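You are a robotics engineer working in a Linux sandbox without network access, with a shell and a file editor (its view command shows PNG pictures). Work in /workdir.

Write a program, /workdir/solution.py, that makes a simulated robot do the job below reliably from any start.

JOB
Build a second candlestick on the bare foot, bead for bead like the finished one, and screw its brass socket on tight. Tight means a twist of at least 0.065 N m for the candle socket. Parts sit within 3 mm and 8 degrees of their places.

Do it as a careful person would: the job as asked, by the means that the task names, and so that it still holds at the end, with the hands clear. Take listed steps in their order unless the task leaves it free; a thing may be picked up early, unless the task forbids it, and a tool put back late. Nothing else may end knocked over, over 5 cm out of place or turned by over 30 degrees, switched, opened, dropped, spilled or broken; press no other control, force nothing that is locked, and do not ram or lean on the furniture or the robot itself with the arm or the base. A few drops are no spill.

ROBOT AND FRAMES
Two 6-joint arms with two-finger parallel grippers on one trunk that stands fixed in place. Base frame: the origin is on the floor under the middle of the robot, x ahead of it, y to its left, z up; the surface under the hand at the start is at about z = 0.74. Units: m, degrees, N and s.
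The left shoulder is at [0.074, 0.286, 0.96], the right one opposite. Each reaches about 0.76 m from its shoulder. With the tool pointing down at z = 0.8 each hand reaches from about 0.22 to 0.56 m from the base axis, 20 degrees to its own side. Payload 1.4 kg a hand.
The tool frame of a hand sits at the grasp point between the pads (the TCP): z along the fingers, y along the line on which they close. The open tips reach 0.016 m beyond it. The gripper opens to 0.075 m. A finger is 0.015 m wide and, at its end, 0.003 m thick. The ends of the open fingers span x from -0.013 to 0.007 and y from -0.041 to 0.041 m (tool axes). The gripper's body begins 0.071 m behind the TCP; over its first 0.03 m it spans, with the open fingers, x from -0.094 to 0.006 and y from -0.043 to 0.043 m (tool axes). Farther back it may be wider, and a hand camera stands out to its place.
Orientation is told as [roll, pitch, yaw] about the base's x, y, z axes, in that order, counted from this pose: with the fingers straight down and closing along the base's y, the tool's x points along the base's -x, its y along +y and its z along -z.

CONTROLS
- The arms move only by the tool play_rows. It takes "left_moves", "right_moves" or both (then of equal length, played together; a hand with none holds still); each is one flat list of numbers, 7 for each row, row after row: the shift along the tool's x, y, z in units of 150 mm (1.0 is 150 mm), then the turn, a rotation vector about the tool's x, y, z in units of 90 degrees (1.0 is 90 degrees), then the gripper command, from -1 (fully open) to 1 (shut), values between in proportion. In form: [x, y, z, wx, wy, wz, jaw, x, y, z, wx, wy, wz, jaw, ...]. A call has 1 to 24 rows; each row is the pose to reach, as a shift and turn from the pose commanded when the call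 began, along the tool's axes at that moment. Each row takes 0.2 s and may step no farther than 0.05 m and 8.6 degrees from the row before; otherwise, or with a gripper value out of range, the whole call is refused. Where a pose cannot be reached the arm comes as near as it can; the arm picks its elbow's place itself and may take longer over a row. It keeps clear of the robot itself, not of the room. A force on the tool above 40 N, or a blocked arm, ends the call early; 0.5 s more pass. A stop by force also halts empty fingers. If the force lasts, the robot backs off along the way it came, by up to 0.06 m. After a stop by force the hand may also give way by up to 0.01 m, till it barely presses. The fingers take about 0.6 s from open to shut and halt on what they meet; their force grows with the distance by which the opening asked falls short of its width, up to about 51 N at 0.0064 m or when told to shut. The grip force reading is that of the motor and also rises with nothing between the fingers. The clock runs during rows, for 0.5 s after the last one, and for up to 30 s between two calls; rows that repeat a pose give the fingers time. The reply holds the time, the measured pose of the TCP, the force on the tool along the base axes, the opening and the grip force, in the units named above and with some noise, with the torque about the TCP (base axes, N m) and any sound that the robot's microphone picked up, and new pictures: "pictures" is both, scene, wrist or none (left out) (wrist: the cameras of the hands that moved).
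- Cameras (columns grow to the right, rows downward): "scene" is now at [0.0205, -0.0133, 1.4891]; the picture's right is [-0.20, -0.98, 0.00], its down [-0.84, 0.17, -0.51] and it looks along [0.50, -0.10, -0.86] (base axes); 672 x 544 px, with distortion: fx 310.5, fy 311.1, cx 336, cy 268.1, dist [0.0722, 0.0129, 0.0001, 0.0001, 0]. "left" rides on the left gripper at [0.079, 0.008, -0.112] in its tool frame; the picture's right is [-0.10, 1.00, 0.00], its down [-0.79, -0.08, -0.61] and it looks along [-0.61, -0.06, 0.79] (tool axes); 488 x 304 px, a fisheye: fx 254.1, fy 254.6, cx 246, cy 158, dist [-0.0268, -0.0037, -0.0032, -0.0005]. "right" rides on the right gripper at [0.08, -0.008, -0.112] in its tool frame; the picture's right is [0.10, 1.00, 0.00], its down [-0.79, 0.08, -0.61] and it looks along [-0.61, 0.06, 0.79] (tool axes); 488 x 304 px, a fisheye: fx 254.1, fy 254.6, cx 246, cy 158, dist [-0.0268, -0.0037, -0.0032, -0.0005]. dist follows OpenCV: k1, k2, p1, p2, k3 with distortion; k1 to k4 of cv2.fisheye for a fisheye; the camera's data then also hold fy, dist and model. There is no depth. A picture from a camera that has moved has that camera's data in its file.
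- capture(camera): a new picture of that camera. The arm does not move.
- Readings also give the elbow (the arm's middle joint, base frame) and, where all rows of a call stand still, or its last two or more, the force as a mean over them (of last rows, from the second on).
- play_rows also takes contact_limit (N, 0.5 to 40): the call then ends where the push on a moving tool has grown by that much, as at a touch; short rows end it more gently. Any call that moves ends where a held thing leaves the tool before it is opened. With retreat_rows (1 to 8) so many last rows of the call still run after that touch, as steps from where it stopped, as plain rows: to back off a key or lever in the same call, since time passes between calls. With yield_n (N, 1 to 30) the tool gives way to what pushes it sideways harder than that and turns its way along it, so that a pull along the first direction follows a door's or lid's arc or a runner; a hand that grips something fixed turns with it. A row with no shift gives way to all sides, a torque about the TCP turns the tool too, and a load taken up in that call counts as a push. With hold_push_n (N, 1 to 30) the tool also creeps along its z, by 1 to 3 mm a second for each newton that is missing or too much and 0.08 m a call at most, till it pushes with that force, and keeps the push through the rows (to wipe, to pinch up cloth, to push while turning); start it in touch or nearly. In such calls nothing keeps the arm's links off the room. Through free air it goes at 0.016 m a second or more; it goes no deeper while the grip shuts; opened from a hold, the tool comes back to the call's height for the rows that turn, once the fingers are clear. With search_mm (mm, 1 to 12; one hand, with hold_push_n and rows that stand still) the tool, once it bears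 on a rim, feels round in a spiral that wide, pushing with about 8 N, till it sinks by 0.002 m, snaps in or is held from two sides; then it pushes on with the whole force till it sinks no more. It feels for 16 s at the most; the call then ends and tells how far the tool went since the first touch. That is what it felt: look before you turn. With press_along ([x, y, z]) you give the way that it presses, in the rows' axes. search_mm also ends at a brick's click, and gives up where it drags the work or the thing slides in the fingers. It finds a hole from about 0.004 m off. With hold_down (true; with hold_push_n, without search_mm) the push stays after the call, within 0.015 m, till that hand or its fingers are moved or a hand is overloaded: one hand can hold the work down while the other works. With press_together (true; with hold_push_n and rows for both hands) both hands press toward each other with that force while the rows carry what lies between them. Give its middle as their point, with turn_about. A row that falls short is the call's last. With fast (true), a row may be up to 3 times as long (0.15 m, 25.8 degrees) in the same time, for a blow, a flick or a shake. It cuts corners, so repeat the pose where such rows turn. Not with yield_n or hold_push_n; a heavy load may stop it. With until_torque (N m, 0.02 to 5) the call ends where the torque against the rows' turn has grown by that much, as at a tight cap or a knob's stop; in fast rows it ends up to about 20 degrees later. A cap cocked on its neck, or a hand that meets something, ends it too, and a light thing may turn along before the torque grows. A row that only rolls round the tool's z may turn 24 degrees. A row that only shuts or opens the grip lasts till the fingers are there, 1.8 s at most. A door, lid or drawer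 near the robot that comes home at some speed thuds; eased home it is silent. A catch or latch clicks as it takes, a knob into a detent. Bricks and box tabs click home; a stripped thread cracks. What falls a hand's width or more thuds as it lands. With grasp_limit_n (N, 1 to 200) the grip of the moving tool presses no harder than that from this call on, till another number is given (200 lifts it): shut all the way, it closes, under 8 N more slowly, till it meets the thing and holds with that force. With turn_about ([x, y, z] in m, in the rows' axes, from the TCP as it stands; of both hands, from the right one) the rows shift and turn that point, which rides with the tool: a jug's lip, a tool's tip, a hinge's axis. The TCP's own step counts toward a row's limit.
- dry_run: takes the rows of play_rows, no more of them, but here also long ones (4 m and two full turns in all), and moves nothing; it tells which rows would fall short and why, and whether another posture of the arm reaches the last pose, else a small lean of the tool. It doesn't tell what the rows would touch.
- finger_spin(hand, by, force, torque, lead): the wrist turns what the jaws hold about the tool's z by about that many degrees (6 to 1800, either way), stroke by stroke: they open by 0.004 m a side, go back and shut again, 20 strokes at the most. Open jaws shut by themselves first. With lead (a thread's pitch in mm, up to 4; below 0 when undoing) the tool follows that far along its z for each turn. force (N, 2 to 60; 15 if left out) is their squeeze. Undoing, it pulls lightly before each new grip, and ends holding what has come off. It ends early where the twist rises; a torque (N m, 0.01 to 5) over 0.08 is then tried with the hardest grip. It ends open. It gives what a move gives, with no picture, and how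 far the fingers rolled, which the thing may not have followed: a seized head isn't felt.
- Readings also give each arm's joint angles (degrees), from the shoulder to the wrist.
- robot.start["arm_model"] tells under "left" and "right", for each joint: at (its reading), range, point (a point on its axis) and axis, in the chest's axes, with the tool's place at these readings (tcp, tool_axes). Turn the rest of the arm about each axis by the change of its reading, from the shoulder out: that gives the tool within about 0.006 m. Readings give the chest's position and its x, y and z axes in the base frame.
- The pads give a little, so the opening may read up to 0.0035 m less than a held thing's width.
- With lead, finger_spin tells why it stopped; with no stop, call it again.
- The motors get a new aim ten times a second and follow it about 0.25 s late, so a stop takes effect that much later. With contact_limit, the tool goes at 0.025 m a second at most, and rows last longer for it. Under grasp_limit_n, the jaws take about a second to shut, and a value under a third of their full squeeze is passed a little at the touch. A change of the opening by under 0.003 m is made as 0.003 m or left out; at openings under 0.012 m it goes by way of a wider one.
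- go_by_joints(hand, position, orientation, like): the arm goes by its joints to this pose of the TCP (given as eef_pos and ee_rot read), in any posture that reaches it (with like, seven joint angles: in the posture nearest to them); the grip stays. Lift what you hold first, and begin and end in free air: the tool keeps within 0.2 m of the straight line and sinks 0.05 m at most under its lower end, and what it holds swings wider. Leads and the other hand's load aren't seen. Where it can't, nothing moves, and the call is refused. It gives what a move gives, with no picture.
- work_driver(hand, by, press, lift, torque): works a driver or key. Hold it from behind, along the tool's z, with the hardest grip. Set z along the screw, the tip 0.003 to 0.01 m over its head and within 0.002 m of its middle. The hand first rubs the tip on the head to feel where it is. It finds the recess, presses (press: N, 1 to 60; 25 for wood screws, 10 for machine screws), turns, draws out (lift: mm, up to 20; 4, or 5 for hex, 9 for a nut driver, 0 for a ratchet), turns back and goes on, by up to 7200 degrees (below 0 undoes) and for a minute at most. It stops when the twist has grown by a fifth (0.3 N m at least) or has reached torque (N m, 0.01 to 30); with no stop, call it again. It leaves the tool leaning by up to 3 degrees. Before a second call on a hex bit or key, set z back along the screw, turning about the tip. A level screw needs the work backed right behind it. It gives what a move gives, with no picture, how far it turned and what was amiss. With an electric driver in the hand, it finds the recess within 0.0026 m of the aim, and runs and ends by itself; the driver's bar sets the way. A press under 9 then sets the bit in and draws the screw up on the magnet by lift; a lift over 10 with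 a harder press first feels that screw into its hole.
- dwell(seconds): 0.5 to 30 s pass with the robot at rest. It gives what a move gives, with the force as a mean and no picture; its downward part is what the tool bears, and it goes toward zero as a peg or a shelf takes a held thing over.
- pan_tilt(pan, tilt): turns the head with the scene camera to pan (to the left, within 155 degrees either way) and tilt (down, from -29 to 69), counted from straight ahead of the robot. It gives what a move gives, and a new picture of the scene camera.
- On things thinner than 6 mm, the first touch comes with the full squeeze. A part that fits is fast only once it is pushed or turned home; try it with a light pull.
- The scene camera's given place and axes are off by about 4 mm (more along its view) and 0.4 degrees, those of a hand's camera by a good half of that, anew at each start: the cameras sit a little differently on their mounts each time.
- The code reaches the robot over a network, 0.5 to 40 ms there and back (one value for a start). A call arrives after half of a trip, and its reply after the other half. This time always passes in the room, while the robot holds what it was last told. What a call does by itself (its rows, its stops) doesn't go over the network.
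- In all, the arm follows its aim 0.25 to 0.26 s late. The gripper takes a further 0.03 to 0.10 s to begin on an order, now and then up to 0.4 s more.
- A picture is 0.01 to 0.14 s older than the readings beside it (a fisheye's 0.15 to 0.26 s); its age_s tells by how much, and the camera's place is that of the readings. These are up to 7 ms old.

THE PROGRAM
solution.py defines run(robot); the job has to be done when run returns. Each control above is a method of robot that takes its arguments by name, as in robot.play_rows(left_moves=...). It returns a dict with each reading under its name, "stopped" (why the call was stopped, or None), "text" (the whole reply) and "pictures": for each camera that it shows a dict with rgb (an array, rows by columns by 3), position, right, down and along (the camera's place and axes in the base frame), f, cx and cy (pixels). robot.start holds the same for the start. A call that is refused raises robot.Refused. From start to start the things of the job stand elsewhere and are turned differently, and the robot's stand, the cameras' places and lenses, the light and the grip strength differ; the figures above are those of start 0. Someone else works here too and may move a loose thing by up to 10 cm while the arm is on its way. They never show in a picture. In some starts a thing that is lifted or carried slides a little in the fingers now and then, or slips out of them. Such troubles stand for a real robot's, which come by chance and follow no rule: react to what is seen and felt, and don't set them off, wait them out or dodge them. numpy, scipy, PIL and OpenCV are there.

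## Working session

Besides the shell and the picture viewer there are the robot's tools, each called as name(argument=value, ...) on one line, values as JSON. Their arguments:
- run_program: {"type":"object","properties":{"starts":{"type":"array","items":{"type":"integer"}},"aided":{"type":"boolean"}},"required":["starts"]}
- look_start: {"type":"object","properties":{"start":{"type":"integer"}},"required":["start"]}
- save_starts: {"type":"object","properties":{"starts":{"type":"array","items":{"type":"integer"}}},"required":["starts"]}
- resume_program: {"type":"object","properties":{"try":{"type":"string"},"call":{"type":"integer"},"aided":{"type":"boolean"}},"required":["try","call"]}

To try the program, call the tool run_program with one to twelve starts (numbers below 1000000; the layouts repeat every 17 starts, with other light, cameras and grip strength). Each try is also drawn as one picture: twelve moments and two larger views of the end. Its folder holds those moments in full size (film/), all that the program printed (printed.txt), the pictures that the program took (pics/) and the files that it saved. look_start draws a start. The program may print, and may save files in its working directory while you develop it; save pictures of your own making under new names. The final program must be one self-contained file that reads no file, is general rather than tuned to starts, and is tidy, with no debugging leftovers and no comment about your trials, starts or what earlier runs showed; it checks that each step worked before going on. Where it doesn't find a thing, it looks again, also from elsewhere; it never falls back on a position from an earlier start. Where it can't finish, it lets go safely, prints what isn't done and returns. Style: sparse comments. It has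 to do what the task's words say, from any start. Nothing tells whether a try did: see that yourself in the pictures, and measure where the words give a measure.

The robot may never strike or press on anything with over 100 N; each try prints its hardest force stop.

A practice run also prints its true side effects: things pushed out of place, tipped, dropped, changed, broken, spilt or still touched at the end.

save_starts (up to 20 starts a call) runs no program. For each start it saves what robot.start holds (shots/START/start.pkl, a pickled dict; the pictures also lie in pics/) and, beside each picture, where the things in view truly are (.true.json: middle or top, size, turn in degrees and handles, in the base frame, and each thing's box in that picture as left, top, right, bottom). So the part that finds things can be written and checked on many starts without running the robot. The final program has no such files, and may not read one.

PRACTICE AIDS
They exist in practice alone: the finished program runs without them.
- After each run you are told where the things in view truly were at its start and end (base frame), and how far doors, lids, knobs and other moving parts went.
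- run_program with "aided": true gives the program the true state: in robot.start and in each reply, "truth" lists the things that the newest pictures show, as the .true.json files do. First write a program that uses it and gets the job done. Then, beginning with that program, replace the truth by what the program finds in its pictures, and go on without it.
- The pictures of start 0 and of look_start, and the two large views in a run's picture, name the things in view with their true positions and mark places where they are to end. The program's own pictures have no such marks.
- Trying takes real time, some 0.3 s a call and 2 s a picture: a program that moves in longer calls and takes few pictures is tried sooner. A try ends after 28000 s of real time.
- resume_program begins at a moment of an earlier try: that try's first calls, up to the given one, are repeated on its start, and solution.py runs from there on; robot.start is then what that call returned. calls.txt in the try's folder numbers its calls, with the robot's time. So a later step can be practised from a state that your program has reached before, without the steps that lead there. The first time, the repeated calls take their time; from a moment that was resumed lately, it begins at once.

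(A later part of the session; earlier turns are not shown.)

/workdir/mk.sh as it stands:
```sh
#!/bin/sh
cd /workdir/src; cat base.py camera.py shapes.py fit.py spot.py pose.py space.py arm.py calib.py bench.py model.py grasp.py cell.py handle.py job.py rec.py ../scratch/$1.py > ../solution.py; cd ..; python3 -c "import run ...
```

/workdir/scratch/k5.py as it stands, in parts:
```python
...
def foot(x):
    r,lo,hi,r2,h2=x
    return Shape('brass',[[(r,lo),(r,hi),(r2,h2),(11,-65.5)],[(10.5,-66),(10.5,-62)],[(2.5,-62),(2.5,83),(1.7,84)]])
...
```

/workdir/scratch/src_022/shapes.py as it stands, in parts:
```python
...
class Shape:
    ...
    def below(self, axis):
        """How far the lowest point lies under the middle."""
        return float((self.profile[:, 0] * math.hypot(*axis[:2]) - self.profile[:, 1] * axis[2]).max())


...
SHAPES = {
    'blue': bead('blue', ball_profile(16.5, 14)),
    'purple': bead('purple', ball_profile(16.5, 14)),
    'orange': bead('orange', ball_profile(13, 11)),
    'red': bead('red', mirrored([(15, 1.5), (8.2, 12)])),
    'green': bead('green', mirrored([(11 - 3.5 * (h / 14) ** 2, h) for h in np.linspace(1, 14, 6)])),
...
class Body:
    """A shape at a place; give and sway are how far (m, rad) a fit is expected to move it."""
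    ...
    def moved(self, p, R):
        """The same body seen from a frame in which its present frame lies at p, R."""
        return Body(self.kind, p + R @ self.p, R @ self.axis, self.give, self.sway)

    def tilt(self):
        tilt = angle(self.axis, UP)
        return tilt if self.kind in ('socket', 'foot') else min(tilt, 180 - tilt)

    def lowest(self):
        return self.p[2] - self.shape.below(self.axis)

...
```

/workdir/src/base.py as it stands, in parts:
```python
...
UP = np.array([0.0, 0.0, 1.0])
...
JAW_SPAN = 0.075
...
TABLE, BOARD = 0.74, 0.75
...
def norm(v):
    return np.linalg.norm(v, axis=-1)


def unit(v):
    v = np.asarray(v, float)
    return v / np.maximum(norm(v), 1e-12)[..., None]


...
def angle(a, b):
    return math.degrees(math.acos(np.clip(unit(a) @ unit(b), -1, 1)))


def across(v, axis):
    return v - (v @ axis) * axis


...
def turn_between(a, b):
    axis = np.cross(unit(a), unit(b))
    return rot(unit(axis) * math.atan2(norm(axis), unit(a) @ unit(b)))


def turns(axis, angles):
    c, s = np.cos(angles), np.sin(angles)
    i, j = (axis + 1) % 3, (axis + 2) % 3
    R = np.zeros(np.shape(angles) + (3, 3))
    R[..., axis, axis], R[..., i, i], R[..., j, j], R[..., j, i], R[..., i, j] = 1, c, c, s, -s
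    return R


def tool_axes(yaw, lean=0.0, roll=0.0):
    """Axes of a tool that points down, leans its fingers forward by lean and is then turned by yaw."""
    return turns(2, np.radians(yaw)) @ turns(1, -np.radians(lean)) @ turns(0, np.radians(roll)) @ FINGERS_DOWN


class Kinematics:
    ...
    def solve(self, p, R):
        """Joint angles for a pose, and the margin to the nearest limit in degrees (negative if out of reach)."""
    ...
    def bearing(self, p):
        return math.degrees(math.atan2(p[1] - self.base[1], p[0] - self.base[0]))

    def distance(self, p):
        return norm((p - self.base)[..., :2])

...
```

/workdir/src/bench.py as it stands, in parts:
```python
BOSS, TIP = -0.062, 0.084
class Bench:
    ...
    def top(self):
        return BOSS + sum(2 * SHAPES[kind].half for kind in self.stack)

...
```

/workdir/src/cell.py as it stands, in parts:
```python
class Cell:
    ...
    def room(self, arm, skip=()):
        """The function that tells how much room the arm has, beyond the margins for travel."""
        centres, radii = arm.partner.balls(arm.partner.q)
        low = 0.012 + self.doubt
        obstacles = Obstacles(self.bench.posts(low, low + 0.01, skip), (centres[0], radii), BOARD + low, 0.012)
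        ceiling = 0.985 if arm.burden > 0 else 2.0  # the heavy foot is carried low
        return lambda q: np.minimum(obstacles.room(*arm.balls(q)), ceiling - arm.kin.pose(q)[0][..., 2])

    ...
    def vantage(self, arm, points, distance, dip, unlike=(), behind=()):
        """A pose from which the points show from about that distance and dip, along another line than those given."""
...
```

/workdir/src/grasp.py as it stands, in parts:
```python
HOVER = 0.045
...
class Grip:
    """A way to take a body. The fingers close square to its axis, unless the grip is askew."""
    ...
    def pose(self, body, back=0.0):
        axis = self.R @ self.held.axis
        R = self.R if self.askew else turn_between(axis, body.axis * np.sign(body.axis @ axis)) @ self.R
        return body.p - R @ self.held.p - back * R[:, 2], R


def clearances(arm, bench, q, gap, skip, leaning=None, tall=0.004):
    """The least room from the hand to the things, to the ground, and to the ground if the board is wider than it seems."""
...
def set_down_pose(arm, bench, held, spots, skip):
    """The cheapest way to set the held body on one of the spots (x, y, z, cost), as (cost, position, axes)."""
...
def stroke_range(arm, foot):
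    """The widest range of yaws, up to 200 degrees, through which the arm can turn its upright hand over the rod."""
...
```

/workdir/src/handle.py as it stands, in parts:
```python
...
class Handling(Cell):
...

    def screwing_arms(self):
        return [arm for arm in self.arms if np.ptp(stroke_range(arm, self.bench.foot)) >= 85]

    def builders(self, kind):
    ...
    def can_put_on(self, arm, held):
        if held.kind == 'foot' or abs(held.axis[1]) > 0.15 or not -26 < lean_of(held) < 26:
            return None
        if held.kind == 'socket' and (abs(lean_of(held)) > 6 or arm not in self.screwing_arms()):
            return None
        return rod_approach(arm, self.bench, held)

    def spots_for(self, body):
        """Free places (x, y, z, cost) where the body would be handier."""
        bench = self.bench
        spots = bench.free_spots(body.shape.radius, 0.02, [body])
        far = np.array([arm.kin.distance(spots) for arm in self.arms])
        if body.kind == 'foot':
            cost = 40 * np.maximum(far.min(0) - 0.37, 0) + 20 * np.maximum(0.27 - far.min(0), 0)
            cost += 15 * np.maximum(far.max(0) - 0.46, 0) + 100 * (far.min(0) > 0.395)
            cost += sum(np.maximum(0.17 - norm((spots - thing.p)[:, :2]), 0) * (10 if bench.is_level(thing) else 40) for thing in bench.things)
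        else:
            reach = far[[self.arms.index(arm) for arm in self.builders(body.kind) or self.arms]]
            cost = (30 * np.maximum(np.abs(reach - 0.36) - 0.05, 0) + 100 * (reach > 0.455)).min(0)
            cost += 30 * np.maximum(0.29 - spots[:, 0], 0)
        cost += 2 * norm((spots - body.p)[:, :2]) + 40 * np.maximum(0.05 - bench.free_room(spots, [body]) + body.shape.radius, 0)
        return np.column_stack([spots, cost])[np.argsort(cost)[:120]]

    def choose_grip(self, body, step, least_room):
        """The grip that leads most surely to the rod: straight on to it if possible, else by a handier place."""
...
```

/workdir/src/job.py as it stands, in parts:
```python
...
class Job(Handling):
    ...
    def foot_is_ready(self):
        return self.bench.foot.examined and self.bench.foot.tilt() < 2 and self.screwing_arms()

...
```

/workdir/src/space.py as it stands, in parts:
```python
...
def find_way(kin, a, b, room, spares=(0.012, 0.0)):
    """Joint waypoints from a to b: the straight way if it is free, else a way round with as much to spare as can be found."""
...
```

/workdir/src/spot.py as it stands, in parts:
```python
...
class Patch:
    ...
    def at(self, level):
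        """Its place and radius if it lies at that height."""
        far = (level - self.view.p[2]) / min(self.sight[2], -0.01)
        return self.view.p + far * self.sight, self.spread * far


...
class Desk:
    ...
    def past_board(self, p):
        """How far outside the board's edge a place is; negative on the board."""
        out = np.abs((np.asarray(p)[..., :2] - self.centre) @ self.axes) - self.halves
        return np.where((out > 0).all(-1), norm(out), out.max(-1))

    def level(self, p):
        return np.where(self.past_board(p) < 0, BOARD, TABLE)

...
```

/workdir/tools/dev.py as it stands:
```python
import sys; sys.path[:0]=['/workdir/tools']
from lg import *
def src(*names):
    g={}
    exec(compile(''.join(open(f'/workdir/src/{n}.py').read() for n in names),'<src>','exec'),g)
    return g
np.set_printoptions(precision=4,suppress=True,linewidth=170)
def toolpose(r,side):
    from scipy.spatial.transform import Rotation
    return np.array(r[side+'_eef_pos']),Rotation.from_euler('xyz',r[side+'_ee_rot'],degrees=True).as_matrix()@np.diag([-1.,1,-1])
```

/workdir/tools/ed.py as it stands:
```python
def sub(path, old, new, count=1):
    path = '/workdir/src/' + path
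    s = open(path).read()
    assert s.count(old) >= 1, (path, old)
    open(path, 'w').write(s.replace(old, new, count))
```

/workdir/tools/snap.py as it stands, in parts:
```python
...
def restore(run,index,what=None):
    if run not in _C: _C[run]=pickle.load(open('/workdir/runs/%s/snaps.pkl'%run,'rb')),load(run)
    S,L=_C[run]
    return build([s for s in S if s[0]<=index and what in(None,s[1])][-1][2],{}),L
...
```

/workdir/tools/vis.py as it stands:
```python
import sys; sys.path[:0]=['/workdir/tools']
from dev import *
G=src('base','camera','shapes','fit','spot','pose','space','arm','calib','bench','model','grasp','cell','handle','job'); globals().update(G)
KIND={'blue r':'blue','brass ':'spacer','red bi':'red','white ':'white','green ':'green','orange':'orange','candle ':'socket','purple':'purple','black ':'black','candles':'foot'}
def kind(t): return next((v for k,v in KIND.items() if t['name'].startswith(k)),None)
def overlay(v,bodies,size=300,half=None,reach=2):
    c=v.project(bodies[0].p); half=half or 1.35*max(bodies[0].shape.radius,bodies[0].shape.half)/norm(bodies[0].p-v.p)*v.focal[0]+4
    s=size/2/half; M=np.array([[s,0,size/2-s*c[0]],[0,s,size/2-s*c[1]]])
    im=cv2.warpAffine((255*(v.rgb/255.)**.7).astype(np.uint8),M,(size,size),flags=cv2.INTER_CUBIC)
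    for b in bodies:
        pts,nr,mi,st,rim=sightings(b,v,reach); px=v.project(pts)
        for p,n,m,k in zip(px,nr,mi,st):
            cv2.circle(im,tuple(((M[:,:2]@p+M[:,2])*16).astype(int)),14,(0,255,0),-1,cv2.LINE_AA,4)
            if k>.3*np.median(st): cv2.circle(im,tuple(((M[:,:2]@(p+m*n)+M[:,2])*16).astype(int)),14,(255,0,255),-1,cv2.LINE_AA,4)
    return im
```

```bash
cd /workdir; cat > scratch/m1.py <<'E'
# planning-only Monte Carlo over made-up layouts
import sys,glob,os,time; sys.path.insert(0,'/workdir/tools')
from snap import *
ORDER=['blue','spacer','red','white','green','spacer','orange','socket']
def rested(kind,xy,desk,rng):
    s=SHAPES[kind]; p=np.array([*xy,0.]); past=float(desk.past_board(p))
    out=unit([desk.past_board(p+st)-past for st in np.eye(3)*.001])
    sole=s.profile[s.profile[:,1]<s.profile[:,1].min()+1e-4,0].max()
    if past<=0 or past>s.radius: return Body(kind,p+(desk.level(p)+s.half)*UP)
    if kind=='foot': tilt=np.degrees(np.arctan(.01/(.043+past)))
    elif kind in('spacer','white'): tilt=rng.uniform(29,50)
    elif kind=='socket': tilt=rng.choice([49,49,104])
    else: tilt=rng.choice([0,45,67,90]) if kind in('blue','orange') else rng.choice([0,90]) if kind=='green' else 0
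    axis=UP*np.cos(np.radians(tilt))+out*np.sin(np.radians(tilt))
    if kind=='foot': return Body(kind,p+(TABLE+.003+.043*np.sin(np.radians(tilt)))*UP+.081*axis,axis)
    if kind in('spacer','white'): p=p+out*(0.008-past)
    else: p=p+out*(s.radius+rng.uniform(0,.02)-past)
    return Body(kind,p+(TABLE+s.below(axis))*UP,axis)
def make(seed):
    rng=np.random.default_rng(seed)
    job,_=restore('035_start%d'%(332+seed%3),100,'stand'); b=job.bench; d=b.desk
    c=np.array([rng.uniform(.34,.53),rng.uniform(-.1,.06)]); R=turns(2,np.radians(rng.uniform(-5,5)))[:2,:2]
    d.top=d.top+[0,c[1]-d.centre[1]]; d.centre,d.axes,d.halves=c,R,np.array([.105,.25])
    b.model=Body('foot',[*(c+R@[.05,.19]),BOARD+.084]); b.model.examined=True
    b.things=[Body('black',[*(c+R@[0,.1]),BOARD+.014]),Body('purple',[*(c+R@[-.058,-.213]),BOARD+.014])]
    placed=[b.model]+b.things
    for kind in ['foot']+ORDER:
        while True:
            xy=c+R@[rng.uniform(-.125,.13),rng.uniform(-.26,.26)]
            if xy[0]>.635 or xy[0]<.23 or (kind=='foot' and not .3<xy[0]<.61): continue
            body=rested(kind,xy,d,rng); least=.03 if rng.random()<.7 else .014
            if all(norm((body.at(-body.shape.half*(kind=='foot'))-o.p)[:2])-body.shape.radius-o.shape.radius>least for o in placed): break
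        placed.append(body)
    b.foot=placed[3]; b.foot.examined=True; b.things+=placed[4:]; b.stack=[]; b.upset=False
    job.wanted=ORDER; job.detours=0; job.built=0
    for a in job.arms: a.q=a.home; a.held=None; a.burden=0; a.gap=JAW_SPAN
    return job
def handle(job,body,log):
    b=job.bench
    for k in range(7):
        body.examined=True
        if body.kind=='foot' and job.foot_is_ready(): return True
        for dip in (42,60) if body.kind!='foot' else (30,50):
            pts=body.p+np.vstack([np.eye(3),-np.eye(3)])*.02
            if all(job.vantage(a,pts,.165 if body.kind!='foot' else .22,dip,[],[body]) is None for a in job.arms*2): log.append('noview '+body.kind); return False
        g=job.choose_grip(body,10,.001)
        if g is None:
            g=job.choose_grip(body,5,-.003); log.append('tight %s %s'%(body.kind,g and round(g.room*1000,1)))
        if g is None: log.append('nogrip %s %s t%d'%(body.kind,body.p.round(3),body.tilt())); return False
        a=g.arm; a.gap=g.gap; skip=[body] if body.kind=='foot' else []
        way=find_way(a.kin,a.home,a.kin.solve(*g.pose(body,HOVER))[0],job.room(a,skip)); a.gap=JAW_SPAN
        if way is None: log.append('noway '+body.kind); job.detours+=1; continue
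        if not skip: b.things.remove(body)
        if not g.askew and job.can_put_on(a,g.held):
            b.stack=b.stack+[body.kind]; job.detours=0; return True
        down=set_down_pose(a,b,g.held,job.spots_for(body),skip); job.detours+=1
        if down is None: log.append('nodown '+body.kind); return False
        body=g.held.moved(*down[1:]); lev=body.lowest()
        if body.tilt()<body.shape.topple: body.axis=UP.copy()
        else:
            t=np.radians(90 if body.kind!='socket' else 49 if body.tilt()<70 else 104); body.axis=unit(across(body.axis,UP))*np.sin(t)+UP*np.cos(t); log.append('lay '+body.kind)
        body.p[2]=lev+body.shape.below(body.axis)
        if skip: b.foot=body
        else: b.things.append(body)
    log.append('loop '+body.kind); return False
def trial(seed):
    job=make(seed); b=job.bench; log=[]
    ok=handle(job,b.foot,log)
    for kind in ORDER:
        ok=ok and any(handle(job,x,log) for x in [x for x in b.things if x.kind==kind])
    return ok,log
if __name__=='__main__':
    for seed in range(int(sys.argv[1]),int(sys.argv[2])):
        t=time.time(); ok,log=trial(seed); print(seed,'ok' if ok else 'FAIL',round(time.time()-t),log,flush=True)
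E
export OMP_NUM_THREADS=1 OPENBLAS_NUM_THREADS=1; (timeout 500 python3 scratch/m1.py 0 1000 > scratch/m1a.txt 2>&1 &); timeout 500 python3 scratch/m1.py 1000 2000 > scratch/m1b.txt 2>&1; sleep 2; cat scratch/m1a.txt scratch/m1b.txt | awk '{print $2}' | sort | uniq -c; grep -hv '\[\]' scratch/m1a.txt scratch/m1b.txt | cut -c1-200
```

```text
     13 FAIL
     50 ok
1 ok 18 ['lay blue']
2 ok 22 ['lay socket']
4 ok 16 ['lay socket']
5 FAIL 15 ['lay green', 'tight socket None', 'nogrip socket [0.628 0.298 0.759] t104']
8 FAIL 19 ['tight socket None', 'nogrip socket [0.257 0.07  0.759] t104']
10 FAIL 3 ['tight blue None', 'nogrip blue [0.645 0.11  0.754] t0']
11 FAIL 3 ['loop foot']
12 ok 13 ['lay socket']
14 ok 17 ['lay green']
15 FAIL 20 ['tight spacer None', 'nogrip spacer [0.599 0.173 0.745] t0', 'tight spacer None', 'nogrip spacer [0.599 0.173 0.745] t0']
18 FAIL 18 ['tight socket None', 'nogrip socket [ 0.27  -0.141  0.759] t104']
20 FAIL 5 ['loop foot']
22 ok 15 ['lay green']
25 ok 27 ['tight green 4.2', 'lay orange']
28 ok 11 ['tight white 8.0', 'lay socket']
30 ok 18 ['lay socket']
1000 ok 16 ['lay socket']
1001 ok 13 ['tight orange -1.2']
1002 ok 26 ['lay socket']
1004 ok 24 ['tight socket 5.9', 'lay socket']
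1005 FAIL 6 ['loop foot']
1006 ok 22 ['lay orange']
1008 ok 19 ['lay green']
1009 FAIL 6 ['loop foot']
1012 ok 23 ['lay orange', 'lay orange', 'lay orange', 'lay orange']
1013 ok 14 ['tight blue 5.8']
1019 FAIL 4 ['loop foot']
1020 FAIL 9 ['tight green None', 'nogrip green [0.583 0.156 0.754] t0']
1022 ok 22 ['lay socket']
1028 FAIL 18 ['tight socket None', 'nogrip socket [ 0.641 -0.229  0.759] t104']
1030 FAIL 25 ['lay orange', 'tight socket None', 'nogrip socket [ 0.539 -0.309  0.759] t104']
```

```bash
cd /workdir; cat > scratch/m2.py <<'E'
import sys; sys.path.insert(0,'/workdir/scratch')
from m1 import *
for seed in (11,20,1005,1009,1019):
    job=make(seed); b=job.bench
    sp=job.spots_for(b.foot); print(seed,'board',b.desk.centre,'foot',b.foot.p,round(b.foot.tilt()),'spots',len(sp)); print(sp[:4])
    g=job.choose_grip(b.foot,10,.001); down=set_down_pose(g.arm,b,g.held,sp,[b.foot]); f=g.held.moved(*down[1:]); print(' ',g.arm.side,g.lean,g.total,down[0],f.p,f.tilt(),[stroke_range(a,f) for a in job.arms],[a.kin.distance(f.p) for a in job.arms])
    print('  top',b.desk.top.min(0),b.desk.top.max(0))
E
python3 scratch/m2.py
```

```text
11 board [ 0.364 -0.02 ] foot [ 0.496 -0.241  0.831] 11 spots 120
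[[ 0.41  -0.2    0.75   4.275]
 [ 0.41  -0.19   0.75   4.383]
 [ 0.41  -0.33   0.74   4.426]
 [ 0.4   -0.33   0.74   4.44 ]]
  right 20 8.50737377210454 4.274868315954296 [ 0.41  -0.2    0.834] 0.0 [(0.0, 0.0), (np.float64(-104.37505849275765), np.float64(-39.375058492757645))] [np.float64(0.6066776582026079), np.float64(0.37363797706668567)]
  top [ 0.18  -0.505] [0.756 0.53 ]
20 board [ 0.393 -0.026] foot [ 0.398 -0.074  0.834] 0 spots 120
[[ 0.38  -0.14   0.75   4.624]
 [ 0.32  -0.35   0.74   4.687]
 [ 0.37  -0.15   0.75   4.694]
 [ 0.33  -0.35   0.74   4.734]]
  right 20 9.012626780890173 4.623661019382763 [ 0.38  -0.14   0.834] 0.0 [(0.0, 0.0), (np.float64(-94.03280437366905), np.float64(-14.032804373669059))] [np.float64(0.5403275547684266), np.float64(0.36686748862028173)]
  top [ 0.18  -0.511] [0.756 0.524]
1005 board [0.356 0.049] foot [ 0.41  -0.036  0.834] 0 spots 120
[[ 0.36  -0.04   0.75   4.279]
 [ 0.37  -0.05   0.75   4.472]
 [ 0.36  -0.05   0.75   4.51 ]
 [ 0.38  -0.06   0.75   4.684]]
  right 20 8.684083393070454 4.27901669233391 [ 0.36  -0.04   0.834] 0.0 [(0.0, 0.0), (np.float64(-77.46723800586341), np.float64(-2.4672380058634005))] [np.float64(0.45956362079248636), np.float64(0.3926674369923762)]
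  top [ 0.243 -0.441] [0.878 0.599]
1009 board [ 0.351 -0.048] foot [ 0.369 -0.05   0.834] 0 spots 120
[[ 0.36  -0.07   0.75   3.331]
 [ 0.36  -0.06   0.75   3.404]
 [ 0.35  -0.08   0.75   3.441]
 [ 0.35  -0.07   0.75   3.462]]
  right 20 7.726839071167305 3.330968228972088 [ 0.36  -0.07   0.834] 0.0 [(0.0, 0.0), (np.float64(121.22980519271955), np.float64(156.22980519271954))] [np.float64(0.4722272907162946), np.float64(0.38801115228997535)]
  top [ 0.192 -0.525] [0.823 0.499]
1019 board [ 0.381 -0.037] foot [ 0.467 -0.187  0.834] 0 spots 120
[[ 0.39  -0.16   0.75   3.67 ]
 [ 0.39  -0.15   0.75   3.727]
 [ 0.38  -0.15   0.75   3.785]
 [ 0.38  -0.16   0.75   3.904]]
  right 20 8.091387205885598 3.6703209207754006 [ 0.39  -0.16   0.834] 0.0 [(0.0, 0.0), (np.float64(-97.51828330398993), np.float64(-22.518283303989925))] [np.float64(0.562424962060497), np.float64(0.3677811153025624)]
  top [ 0.18  -0.521] [0.756 0.513]
```

```bash
cd /workdir; cat > scratch/m3.py <<'E'
import sys; sys.path.insert(0,'/workdir/scratch')
from m1 import *
for run in ('035_start332','035_start333','035_start334','035_start335','035_start336','035_start337','034_start320','034_start321'):
    job,_=restore(run,100,'stand')
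    for a in job.arms:
        s=np.sign(a.kin.base[1]); out=[]
        for lev in (TABLE,BOARD):
            row=[]
            for d in (.26,.3,.33,.345,.36,.375,.39,.405):
                p=a.kin.base+d*np.array([.85,-s*.527,0]); p[2]=lev+.084
                row.append(int(np.ptp(stroke_range(a,Body('foot',p)))))
            out.append(row)
        print(run[-3:],a.side[0],a.errors[1:5].round(1),*out)
E
python3 scratch/m3.py; grep -h range runs/03[145]*/notes.txt | awk '{printf "%d ", $6-$5}'; for r in runs/03[145]*; do grep -c "grip foot" $r/notes.txt; done | tr '\n' ' '
```

```text
332 l [ 0.4 -0.3 -0.9 -1.8] [200, 200, 200, 200, 200, 200, 75, 50] [200, 200, 200, 200, 200, 75, 50, 30]
332 r [ 0.3 -0.3  3.1 -3.7] [200, 200, 200, 200, 200, 200, 200, 75] [200, 200, 200, 200, 200, 200, 80, 54]
333 l [-0.2  0.4  1.4 -1.5] [200, 200, 200, 200, 200, 200, 105, 65] [200, 200, 200, 200, 200, 200, 65, 45]
333 r [ 0.5 -0.3 -2.6  0.8] [200, 200, 200, 200, 200, 90, 60, 35] [200, 200, 200, 200, 85, 55, 35, 15]
334 l [-0.1  0.5  1.2  0.7] [200, 200, 200, 200, 200, 200, 105, 65] [200, 200, 200, 200, 200, 200, 70, 44]
334 r [ 0.3 -0.1 -2.   1. ] [200, 200, 200, 200, 200, 105, 65, 40] [200, 200, 200, 200, 100, 59, 39, 20]
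335 l [ 0.3  0.3  1.8 -2.3] [200, 200, 200, 200, 200, 200, 120, 70] [200, 200, 200, 200, 200, 200, 75, 49]
335 r [ 0.2 -0.1 -1.6  0.5] [200, 200, 200, 200, 200, 200, 65, 44] [200, 200, 200, 200, 110, 65, 44, 24]
336 l [-0.2 -0.3 -0.8  1.9] [200, 200, 200, 200, 200, 200, 70, 44] [200, 200, 200, 200, 200, 70, 45, 24]
336 r [-0.2 -0.1  1.5  0.3] [200, 200, 200, 200, 200, 200, 105, 65] [200, 200, 200, 200, 200, 200, 65, 45]
337 l [ 0.4  0.3 -1.1 -1.4] [200, 200, 200, 200, 200, 200, 80, 55] [200, 200, 200, 200, 200, 85, 55, 35]
337 r [ 0.3 -0.4  3.4  1.3] [200, 200, 200, 200, 200, 200, 200, 75] [200, 200, 200, 200, 200, 200, 85, 55]
320 l [ 0.2  0.2 -0.7 -1.5] [200, 200, 200, 200, 200, 200, 80, 55] [200, 200, 200, 200, 200, 80, 55, 30]
320 r [ 0.3 -0.4  3.5  1.3] [200, 200, 200, 200, 200, 200, 200, 80] [200, 200, 200, 200, 200, 200, 85, 55]
321 l [ 0.5 -0.7 -3.2  2.6] [200, 200, 200, 200, 200, 85, 55, 35] [200, 200, 200, 200, 80, 50, 30, 10]
321 r [-0.1 -0.   5.9  1.2] [200, 200, 200, 200, 200, 200, 200, 90] [200, 200, 200, 200, 200, 200, 110, 65]
0 -2 10 -1 0 200 0 -1 0 200 0 -1 0 200 0 -1 20 -1 0 200 0 -1 0 200 0 -1 0 200 200 0 -2 20 -1 20 200 0 -1 0 200 0 -2 20 100 0 -1 0 200 0 -1 0 200 0 -1 0 200 0 -2 0 200 0 -1 0 -1 0 200 0 -2 -15 -2 60 -2 -40 -1 0 200 0 -2 -10 200 0 -1 30 -1 0 99 0 -1 20 -1 0 200 0 -1 0 200 0 0 -1 0 200 0 -2 20 200 0 -1 0 200 0 -1 10 85 0 -2 40 -1 0 200 0 -1 0 200 0 -2 30 -1 0 200 0 -1 0 200 0 -1 0 200 0 -1 0 200 0 -2 0 200 0 -1 0 -1 0 200 0 -2 -15 -2 -90 -2 60 -1 0 200 1 1 1 1 1 1 1 1 1 1 1 1 1 1 1 1 2 2 1 1 1 1 1 1 1 1 1 1 1 1 1 1 
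```

```bash
cd /workdir; cat tools/ed.py; python3 - <<'E'
import sys; sys.path.insert(0,'/workdir/tools')
from ed import sub
sub('handle.py','''    def screwing_arms(self):
        return [arm for arm in self.arms if np.ptp(stroke_range(arm, self.bench.foot)) >= 85]
''','''    def screwing_arms(self, foot=None):
        foot = foot or self.bench.foot
        return [arm for arm in self.arms if arm.kin.distance(foot.p) < 0.43 and np.ptp(stroke_range(arm, foot)) >= 85]
''')
sub('handle.py','''            cost += 15 * np.maximum(far.max(0) - 0.46, 0) + 100 * (far.min(0) > 0.395)
''','''            cost += 15 * np.maximum(far.max(0) - 0.46, 0)
''')
sub('handle.py','''        return np.column_stack([spots, cost])[np.argsort(cost)[:120]]
''','''        spots = np.column_stack([spots, cost])[np.argsort(cost)]
        if body.kind == 'foot':
            fitting = (spot for spot in spots if self.screwing_arms(Body('foot', spot[:3] + (TIP + 0.006) * UP)))
            return np.array(list(itertools.islice(fitting, 60)))
        return spots[:120]
''')
E
./mk.sh e14; cat tools/vis.py | head -20
cat > scratch/m4.py <<'E'
import sys; sys.path.insert(0,'/workdir/scratch')
from m1 import *
import collections
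def why(job,body,askew=False):
    b=job.bench
    for arm in job.arms:
        C=collections.Counter(); best=(-1,)
        upper=body.axis*(1 if body.kind=='socket' else np.sign(body.axis[2]+1e-9))
        for lean in range(-90,91,10):
            for yaw in arm.kin.bearing(body.p)+np.arange(0,360,10):
                R=turn_between(UP+[1e-9,0,0],upper)@tool_axes(yaw,lean)
                if angle(R[:,2],-UP)>60: continue
                g=Grip(arm,body,R,lean,False)
                q,m=zip(*(arm.kin.solve(*g.pose(body,back)) for back in (0,.02,HOVER)))
                if min(m)<2: C['reach']+=1; continue
                room,floor,edge=clearances(arm,b,q,g.width+.008,[body])
                C['room' if room<-.003 else 'floor' if floor<-.0012 else 'ok%d'%lean]+=1; best=max(best,(min(room,floor),room,floor,lean))
        print('  ',arm.side,round(arm.kin.distance(body.p),3),dict(C),np.round(best,4))
for seed,kind in ((5,'socket'),(8,'socket'),(18,'socket'),(1028,'socket'),(1030,'socket'),(10,'blue'),(15,'spacer'),(1020,'green')):
    job=make(seed); b=job.bench
    b.foot=Body('foot',[.3,-.42,.824]); b.foot.examined=True
    for body in [x for x in b.things if x.kind==kind]:
        if kind=='socket': b.things=[x for x in b.things if x.kind in('socket','purple','black')]
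        print(seed,kind,body.p,body.axis,'model',b.model.p,'past',b.desk.past_board(body.p)); why(job,body)
E
python3 scratch/m4.py
```

```text
def sub(path, old, new, count=1):
    path = '/workdir/src/' + path
    s = open(path).read()
    assert s.count(old) >= 1, (path, old)
    open(path, 'w').write(s.replace(old, new, count))
import sys; sys.path[:0]=['/workdir/tools']
from dev import *
G=src('base','camera','shapes','fit','spot','pose','space','arm','calib','bench','model','grasp','cell','handle','job'); globals().update(G)
KIND={'blue r':'blue','brass ':'spacer','red bi':'red','white ':'white','green ':'green','orange':'orange','candle ':'socket','purple':'purple','black ':'black','candles':'foot'}
def kind(t): return next((v for k,v in KIND.items() if t['name'].startswith(k)),None)
def overlay(v,bodies,size=300,half=None,reach=2):
    c=v.project(bodies[0].p); half=half or 1.35*max(bodies[0].shape.radius,bodies[0].shape.half)/norm(bodies[0].p-v.p)*v.focal[0]+4
    s=size/2/half; M=np.array([[s,0,size/2-s*c[0]],[0,s,size/2-s*c[1]]])
    im=cv2.warpAffine((255*(v.rgb/255.)**.7).astype(np.uint8),M,(size,size),flags=cv2.INTER_CUBIC)
    for b in bodies:
        pts,nr,mi,st,rim=sightings(b,v,reach); px=v.project(pts)
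        for p,n,m,k in zip(px,nr,mi,st):
            cv2.circle(im,tuple(((M[:,:2]@p+M[:,2])*16).astype(int)),14,(0,255,0),-1,cv2.LINE_AA,4)
            if k>.3*np.median(st): cv2.circle(im,tuple(((M[:,:2]@(p+m*n)+M[:,2])*16).astype(int)),14,(255,0,255),-1,cv2.LINE_AA,4)
    return im
5 socket [0.628 0.298 0.759] [ 0.831  0.501 -0.242] model [0.542 0.219 0.834] past 0.035471690171669394
   left 0.562 {'reach': 94} [-1]
   right 0.832 {'reach': 96} [-1]
8 socket [0.257 0.07  0.759] [-0.97   0.031 -0.242] model [0.458 0.246 0.834] past 0.040793840200899364
   left 0.298 {'reach': 23, 'room': 71} [ -0.038  -0.038  -0.008 -90.   ]
   right 0.425 {'room': 72, 'reach': 22} [-0.043 -0.043  0.001 90.   ]
18 socket [ 0.27  -0.141  0.759] [-0.97   0.037 -0.242] model [0.473 0.203 0.834] past 0.035053044656167195
   left 0.494 {'reach': 31, 'room': 65} [ -0.02   -0.02   -0.008 -90.   ]
   right 0.259 {'room': 65, 'reach': 29} [-0.023 -0.023 -0.016 90.   ]
1028 socket [ 0.641 -0.229  0.759] [ 0.97   0.03  -0.242] model [0.539 0.153 0.834] past 0.03540458929646366
   left 0.782 {'reach': 94} [-1]
   right 0.596 {'reach': 96} [-1]
1030 socket [ 0.539 -0.309  0.759] [ 0.969  0.053 -0.242] model [0.425 0.096 0.834] past 0.03668483147387604
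   left 0.771 {'reach': 94} [-1]
   right 0.492 {'reach': 94} [-1]
10 blue [0.645 0.11  0.754] [0. 0. 1.] model [0.561 0.126 0.834] past 0.028007633461360912
   left 0.608 {'reach': 403, 'room': 29} [-0.019 -0.019  0.    40.   ]
   right 0.724 {'reach': 432} [-1]
15 spacer [0.599 0.173 0.745] [0. 0. 1.] model [0.527 0.219 0.834] past 0.01886416128449475
   left 0.56 {'reach': 362, 'room': 65, 'floor': 5} [ -0.003   0.01   -0.003 -20.   ]
   right 0.713 {'reach': 432} [-1]
15 spacer [ 0.465 -0.012  0.755] [0. 0. 1.] model [0.527 0.219 0.834] past -0.09940366888120132
   left 0.518 {'reach': 300, 'room': 26, 'ok-30': 2, 'ok-20': 4, 'ok-10': 4, 'ok0': 7, 'ok10': 23, 'ok20': 19, 'ok30': 17, 'ok40': 17, 'ok50': 13} [ 0.002  0.018  0.002 10.   ]
   right 0.491 {'reach': 274, 'room': 27, 'floor': 6, 'ok-30': 4, 'ok-20': 4, 'ok-10': 6, 'ok0': 13, 'ok10': 23, 'ok20': 22, 'ok30': 21, 'ok40': 19, 'ok50': 13} [ 0.002  0.026  0.002 10.   ]
1020 green [0.583 0.156 0.754] [0. 0. 1.] model [0.514 0.131 0.834] past 0.01175360663974473
   left 0.548 {'reach': 354, 'floor': 10, 'room': 68} [ -0.002   0.004  -0.002 -20.   ]
   right 0.689 {'reach': 429, 'room': 3} [-0.04  -0.04  -0.004 50.   ]
```

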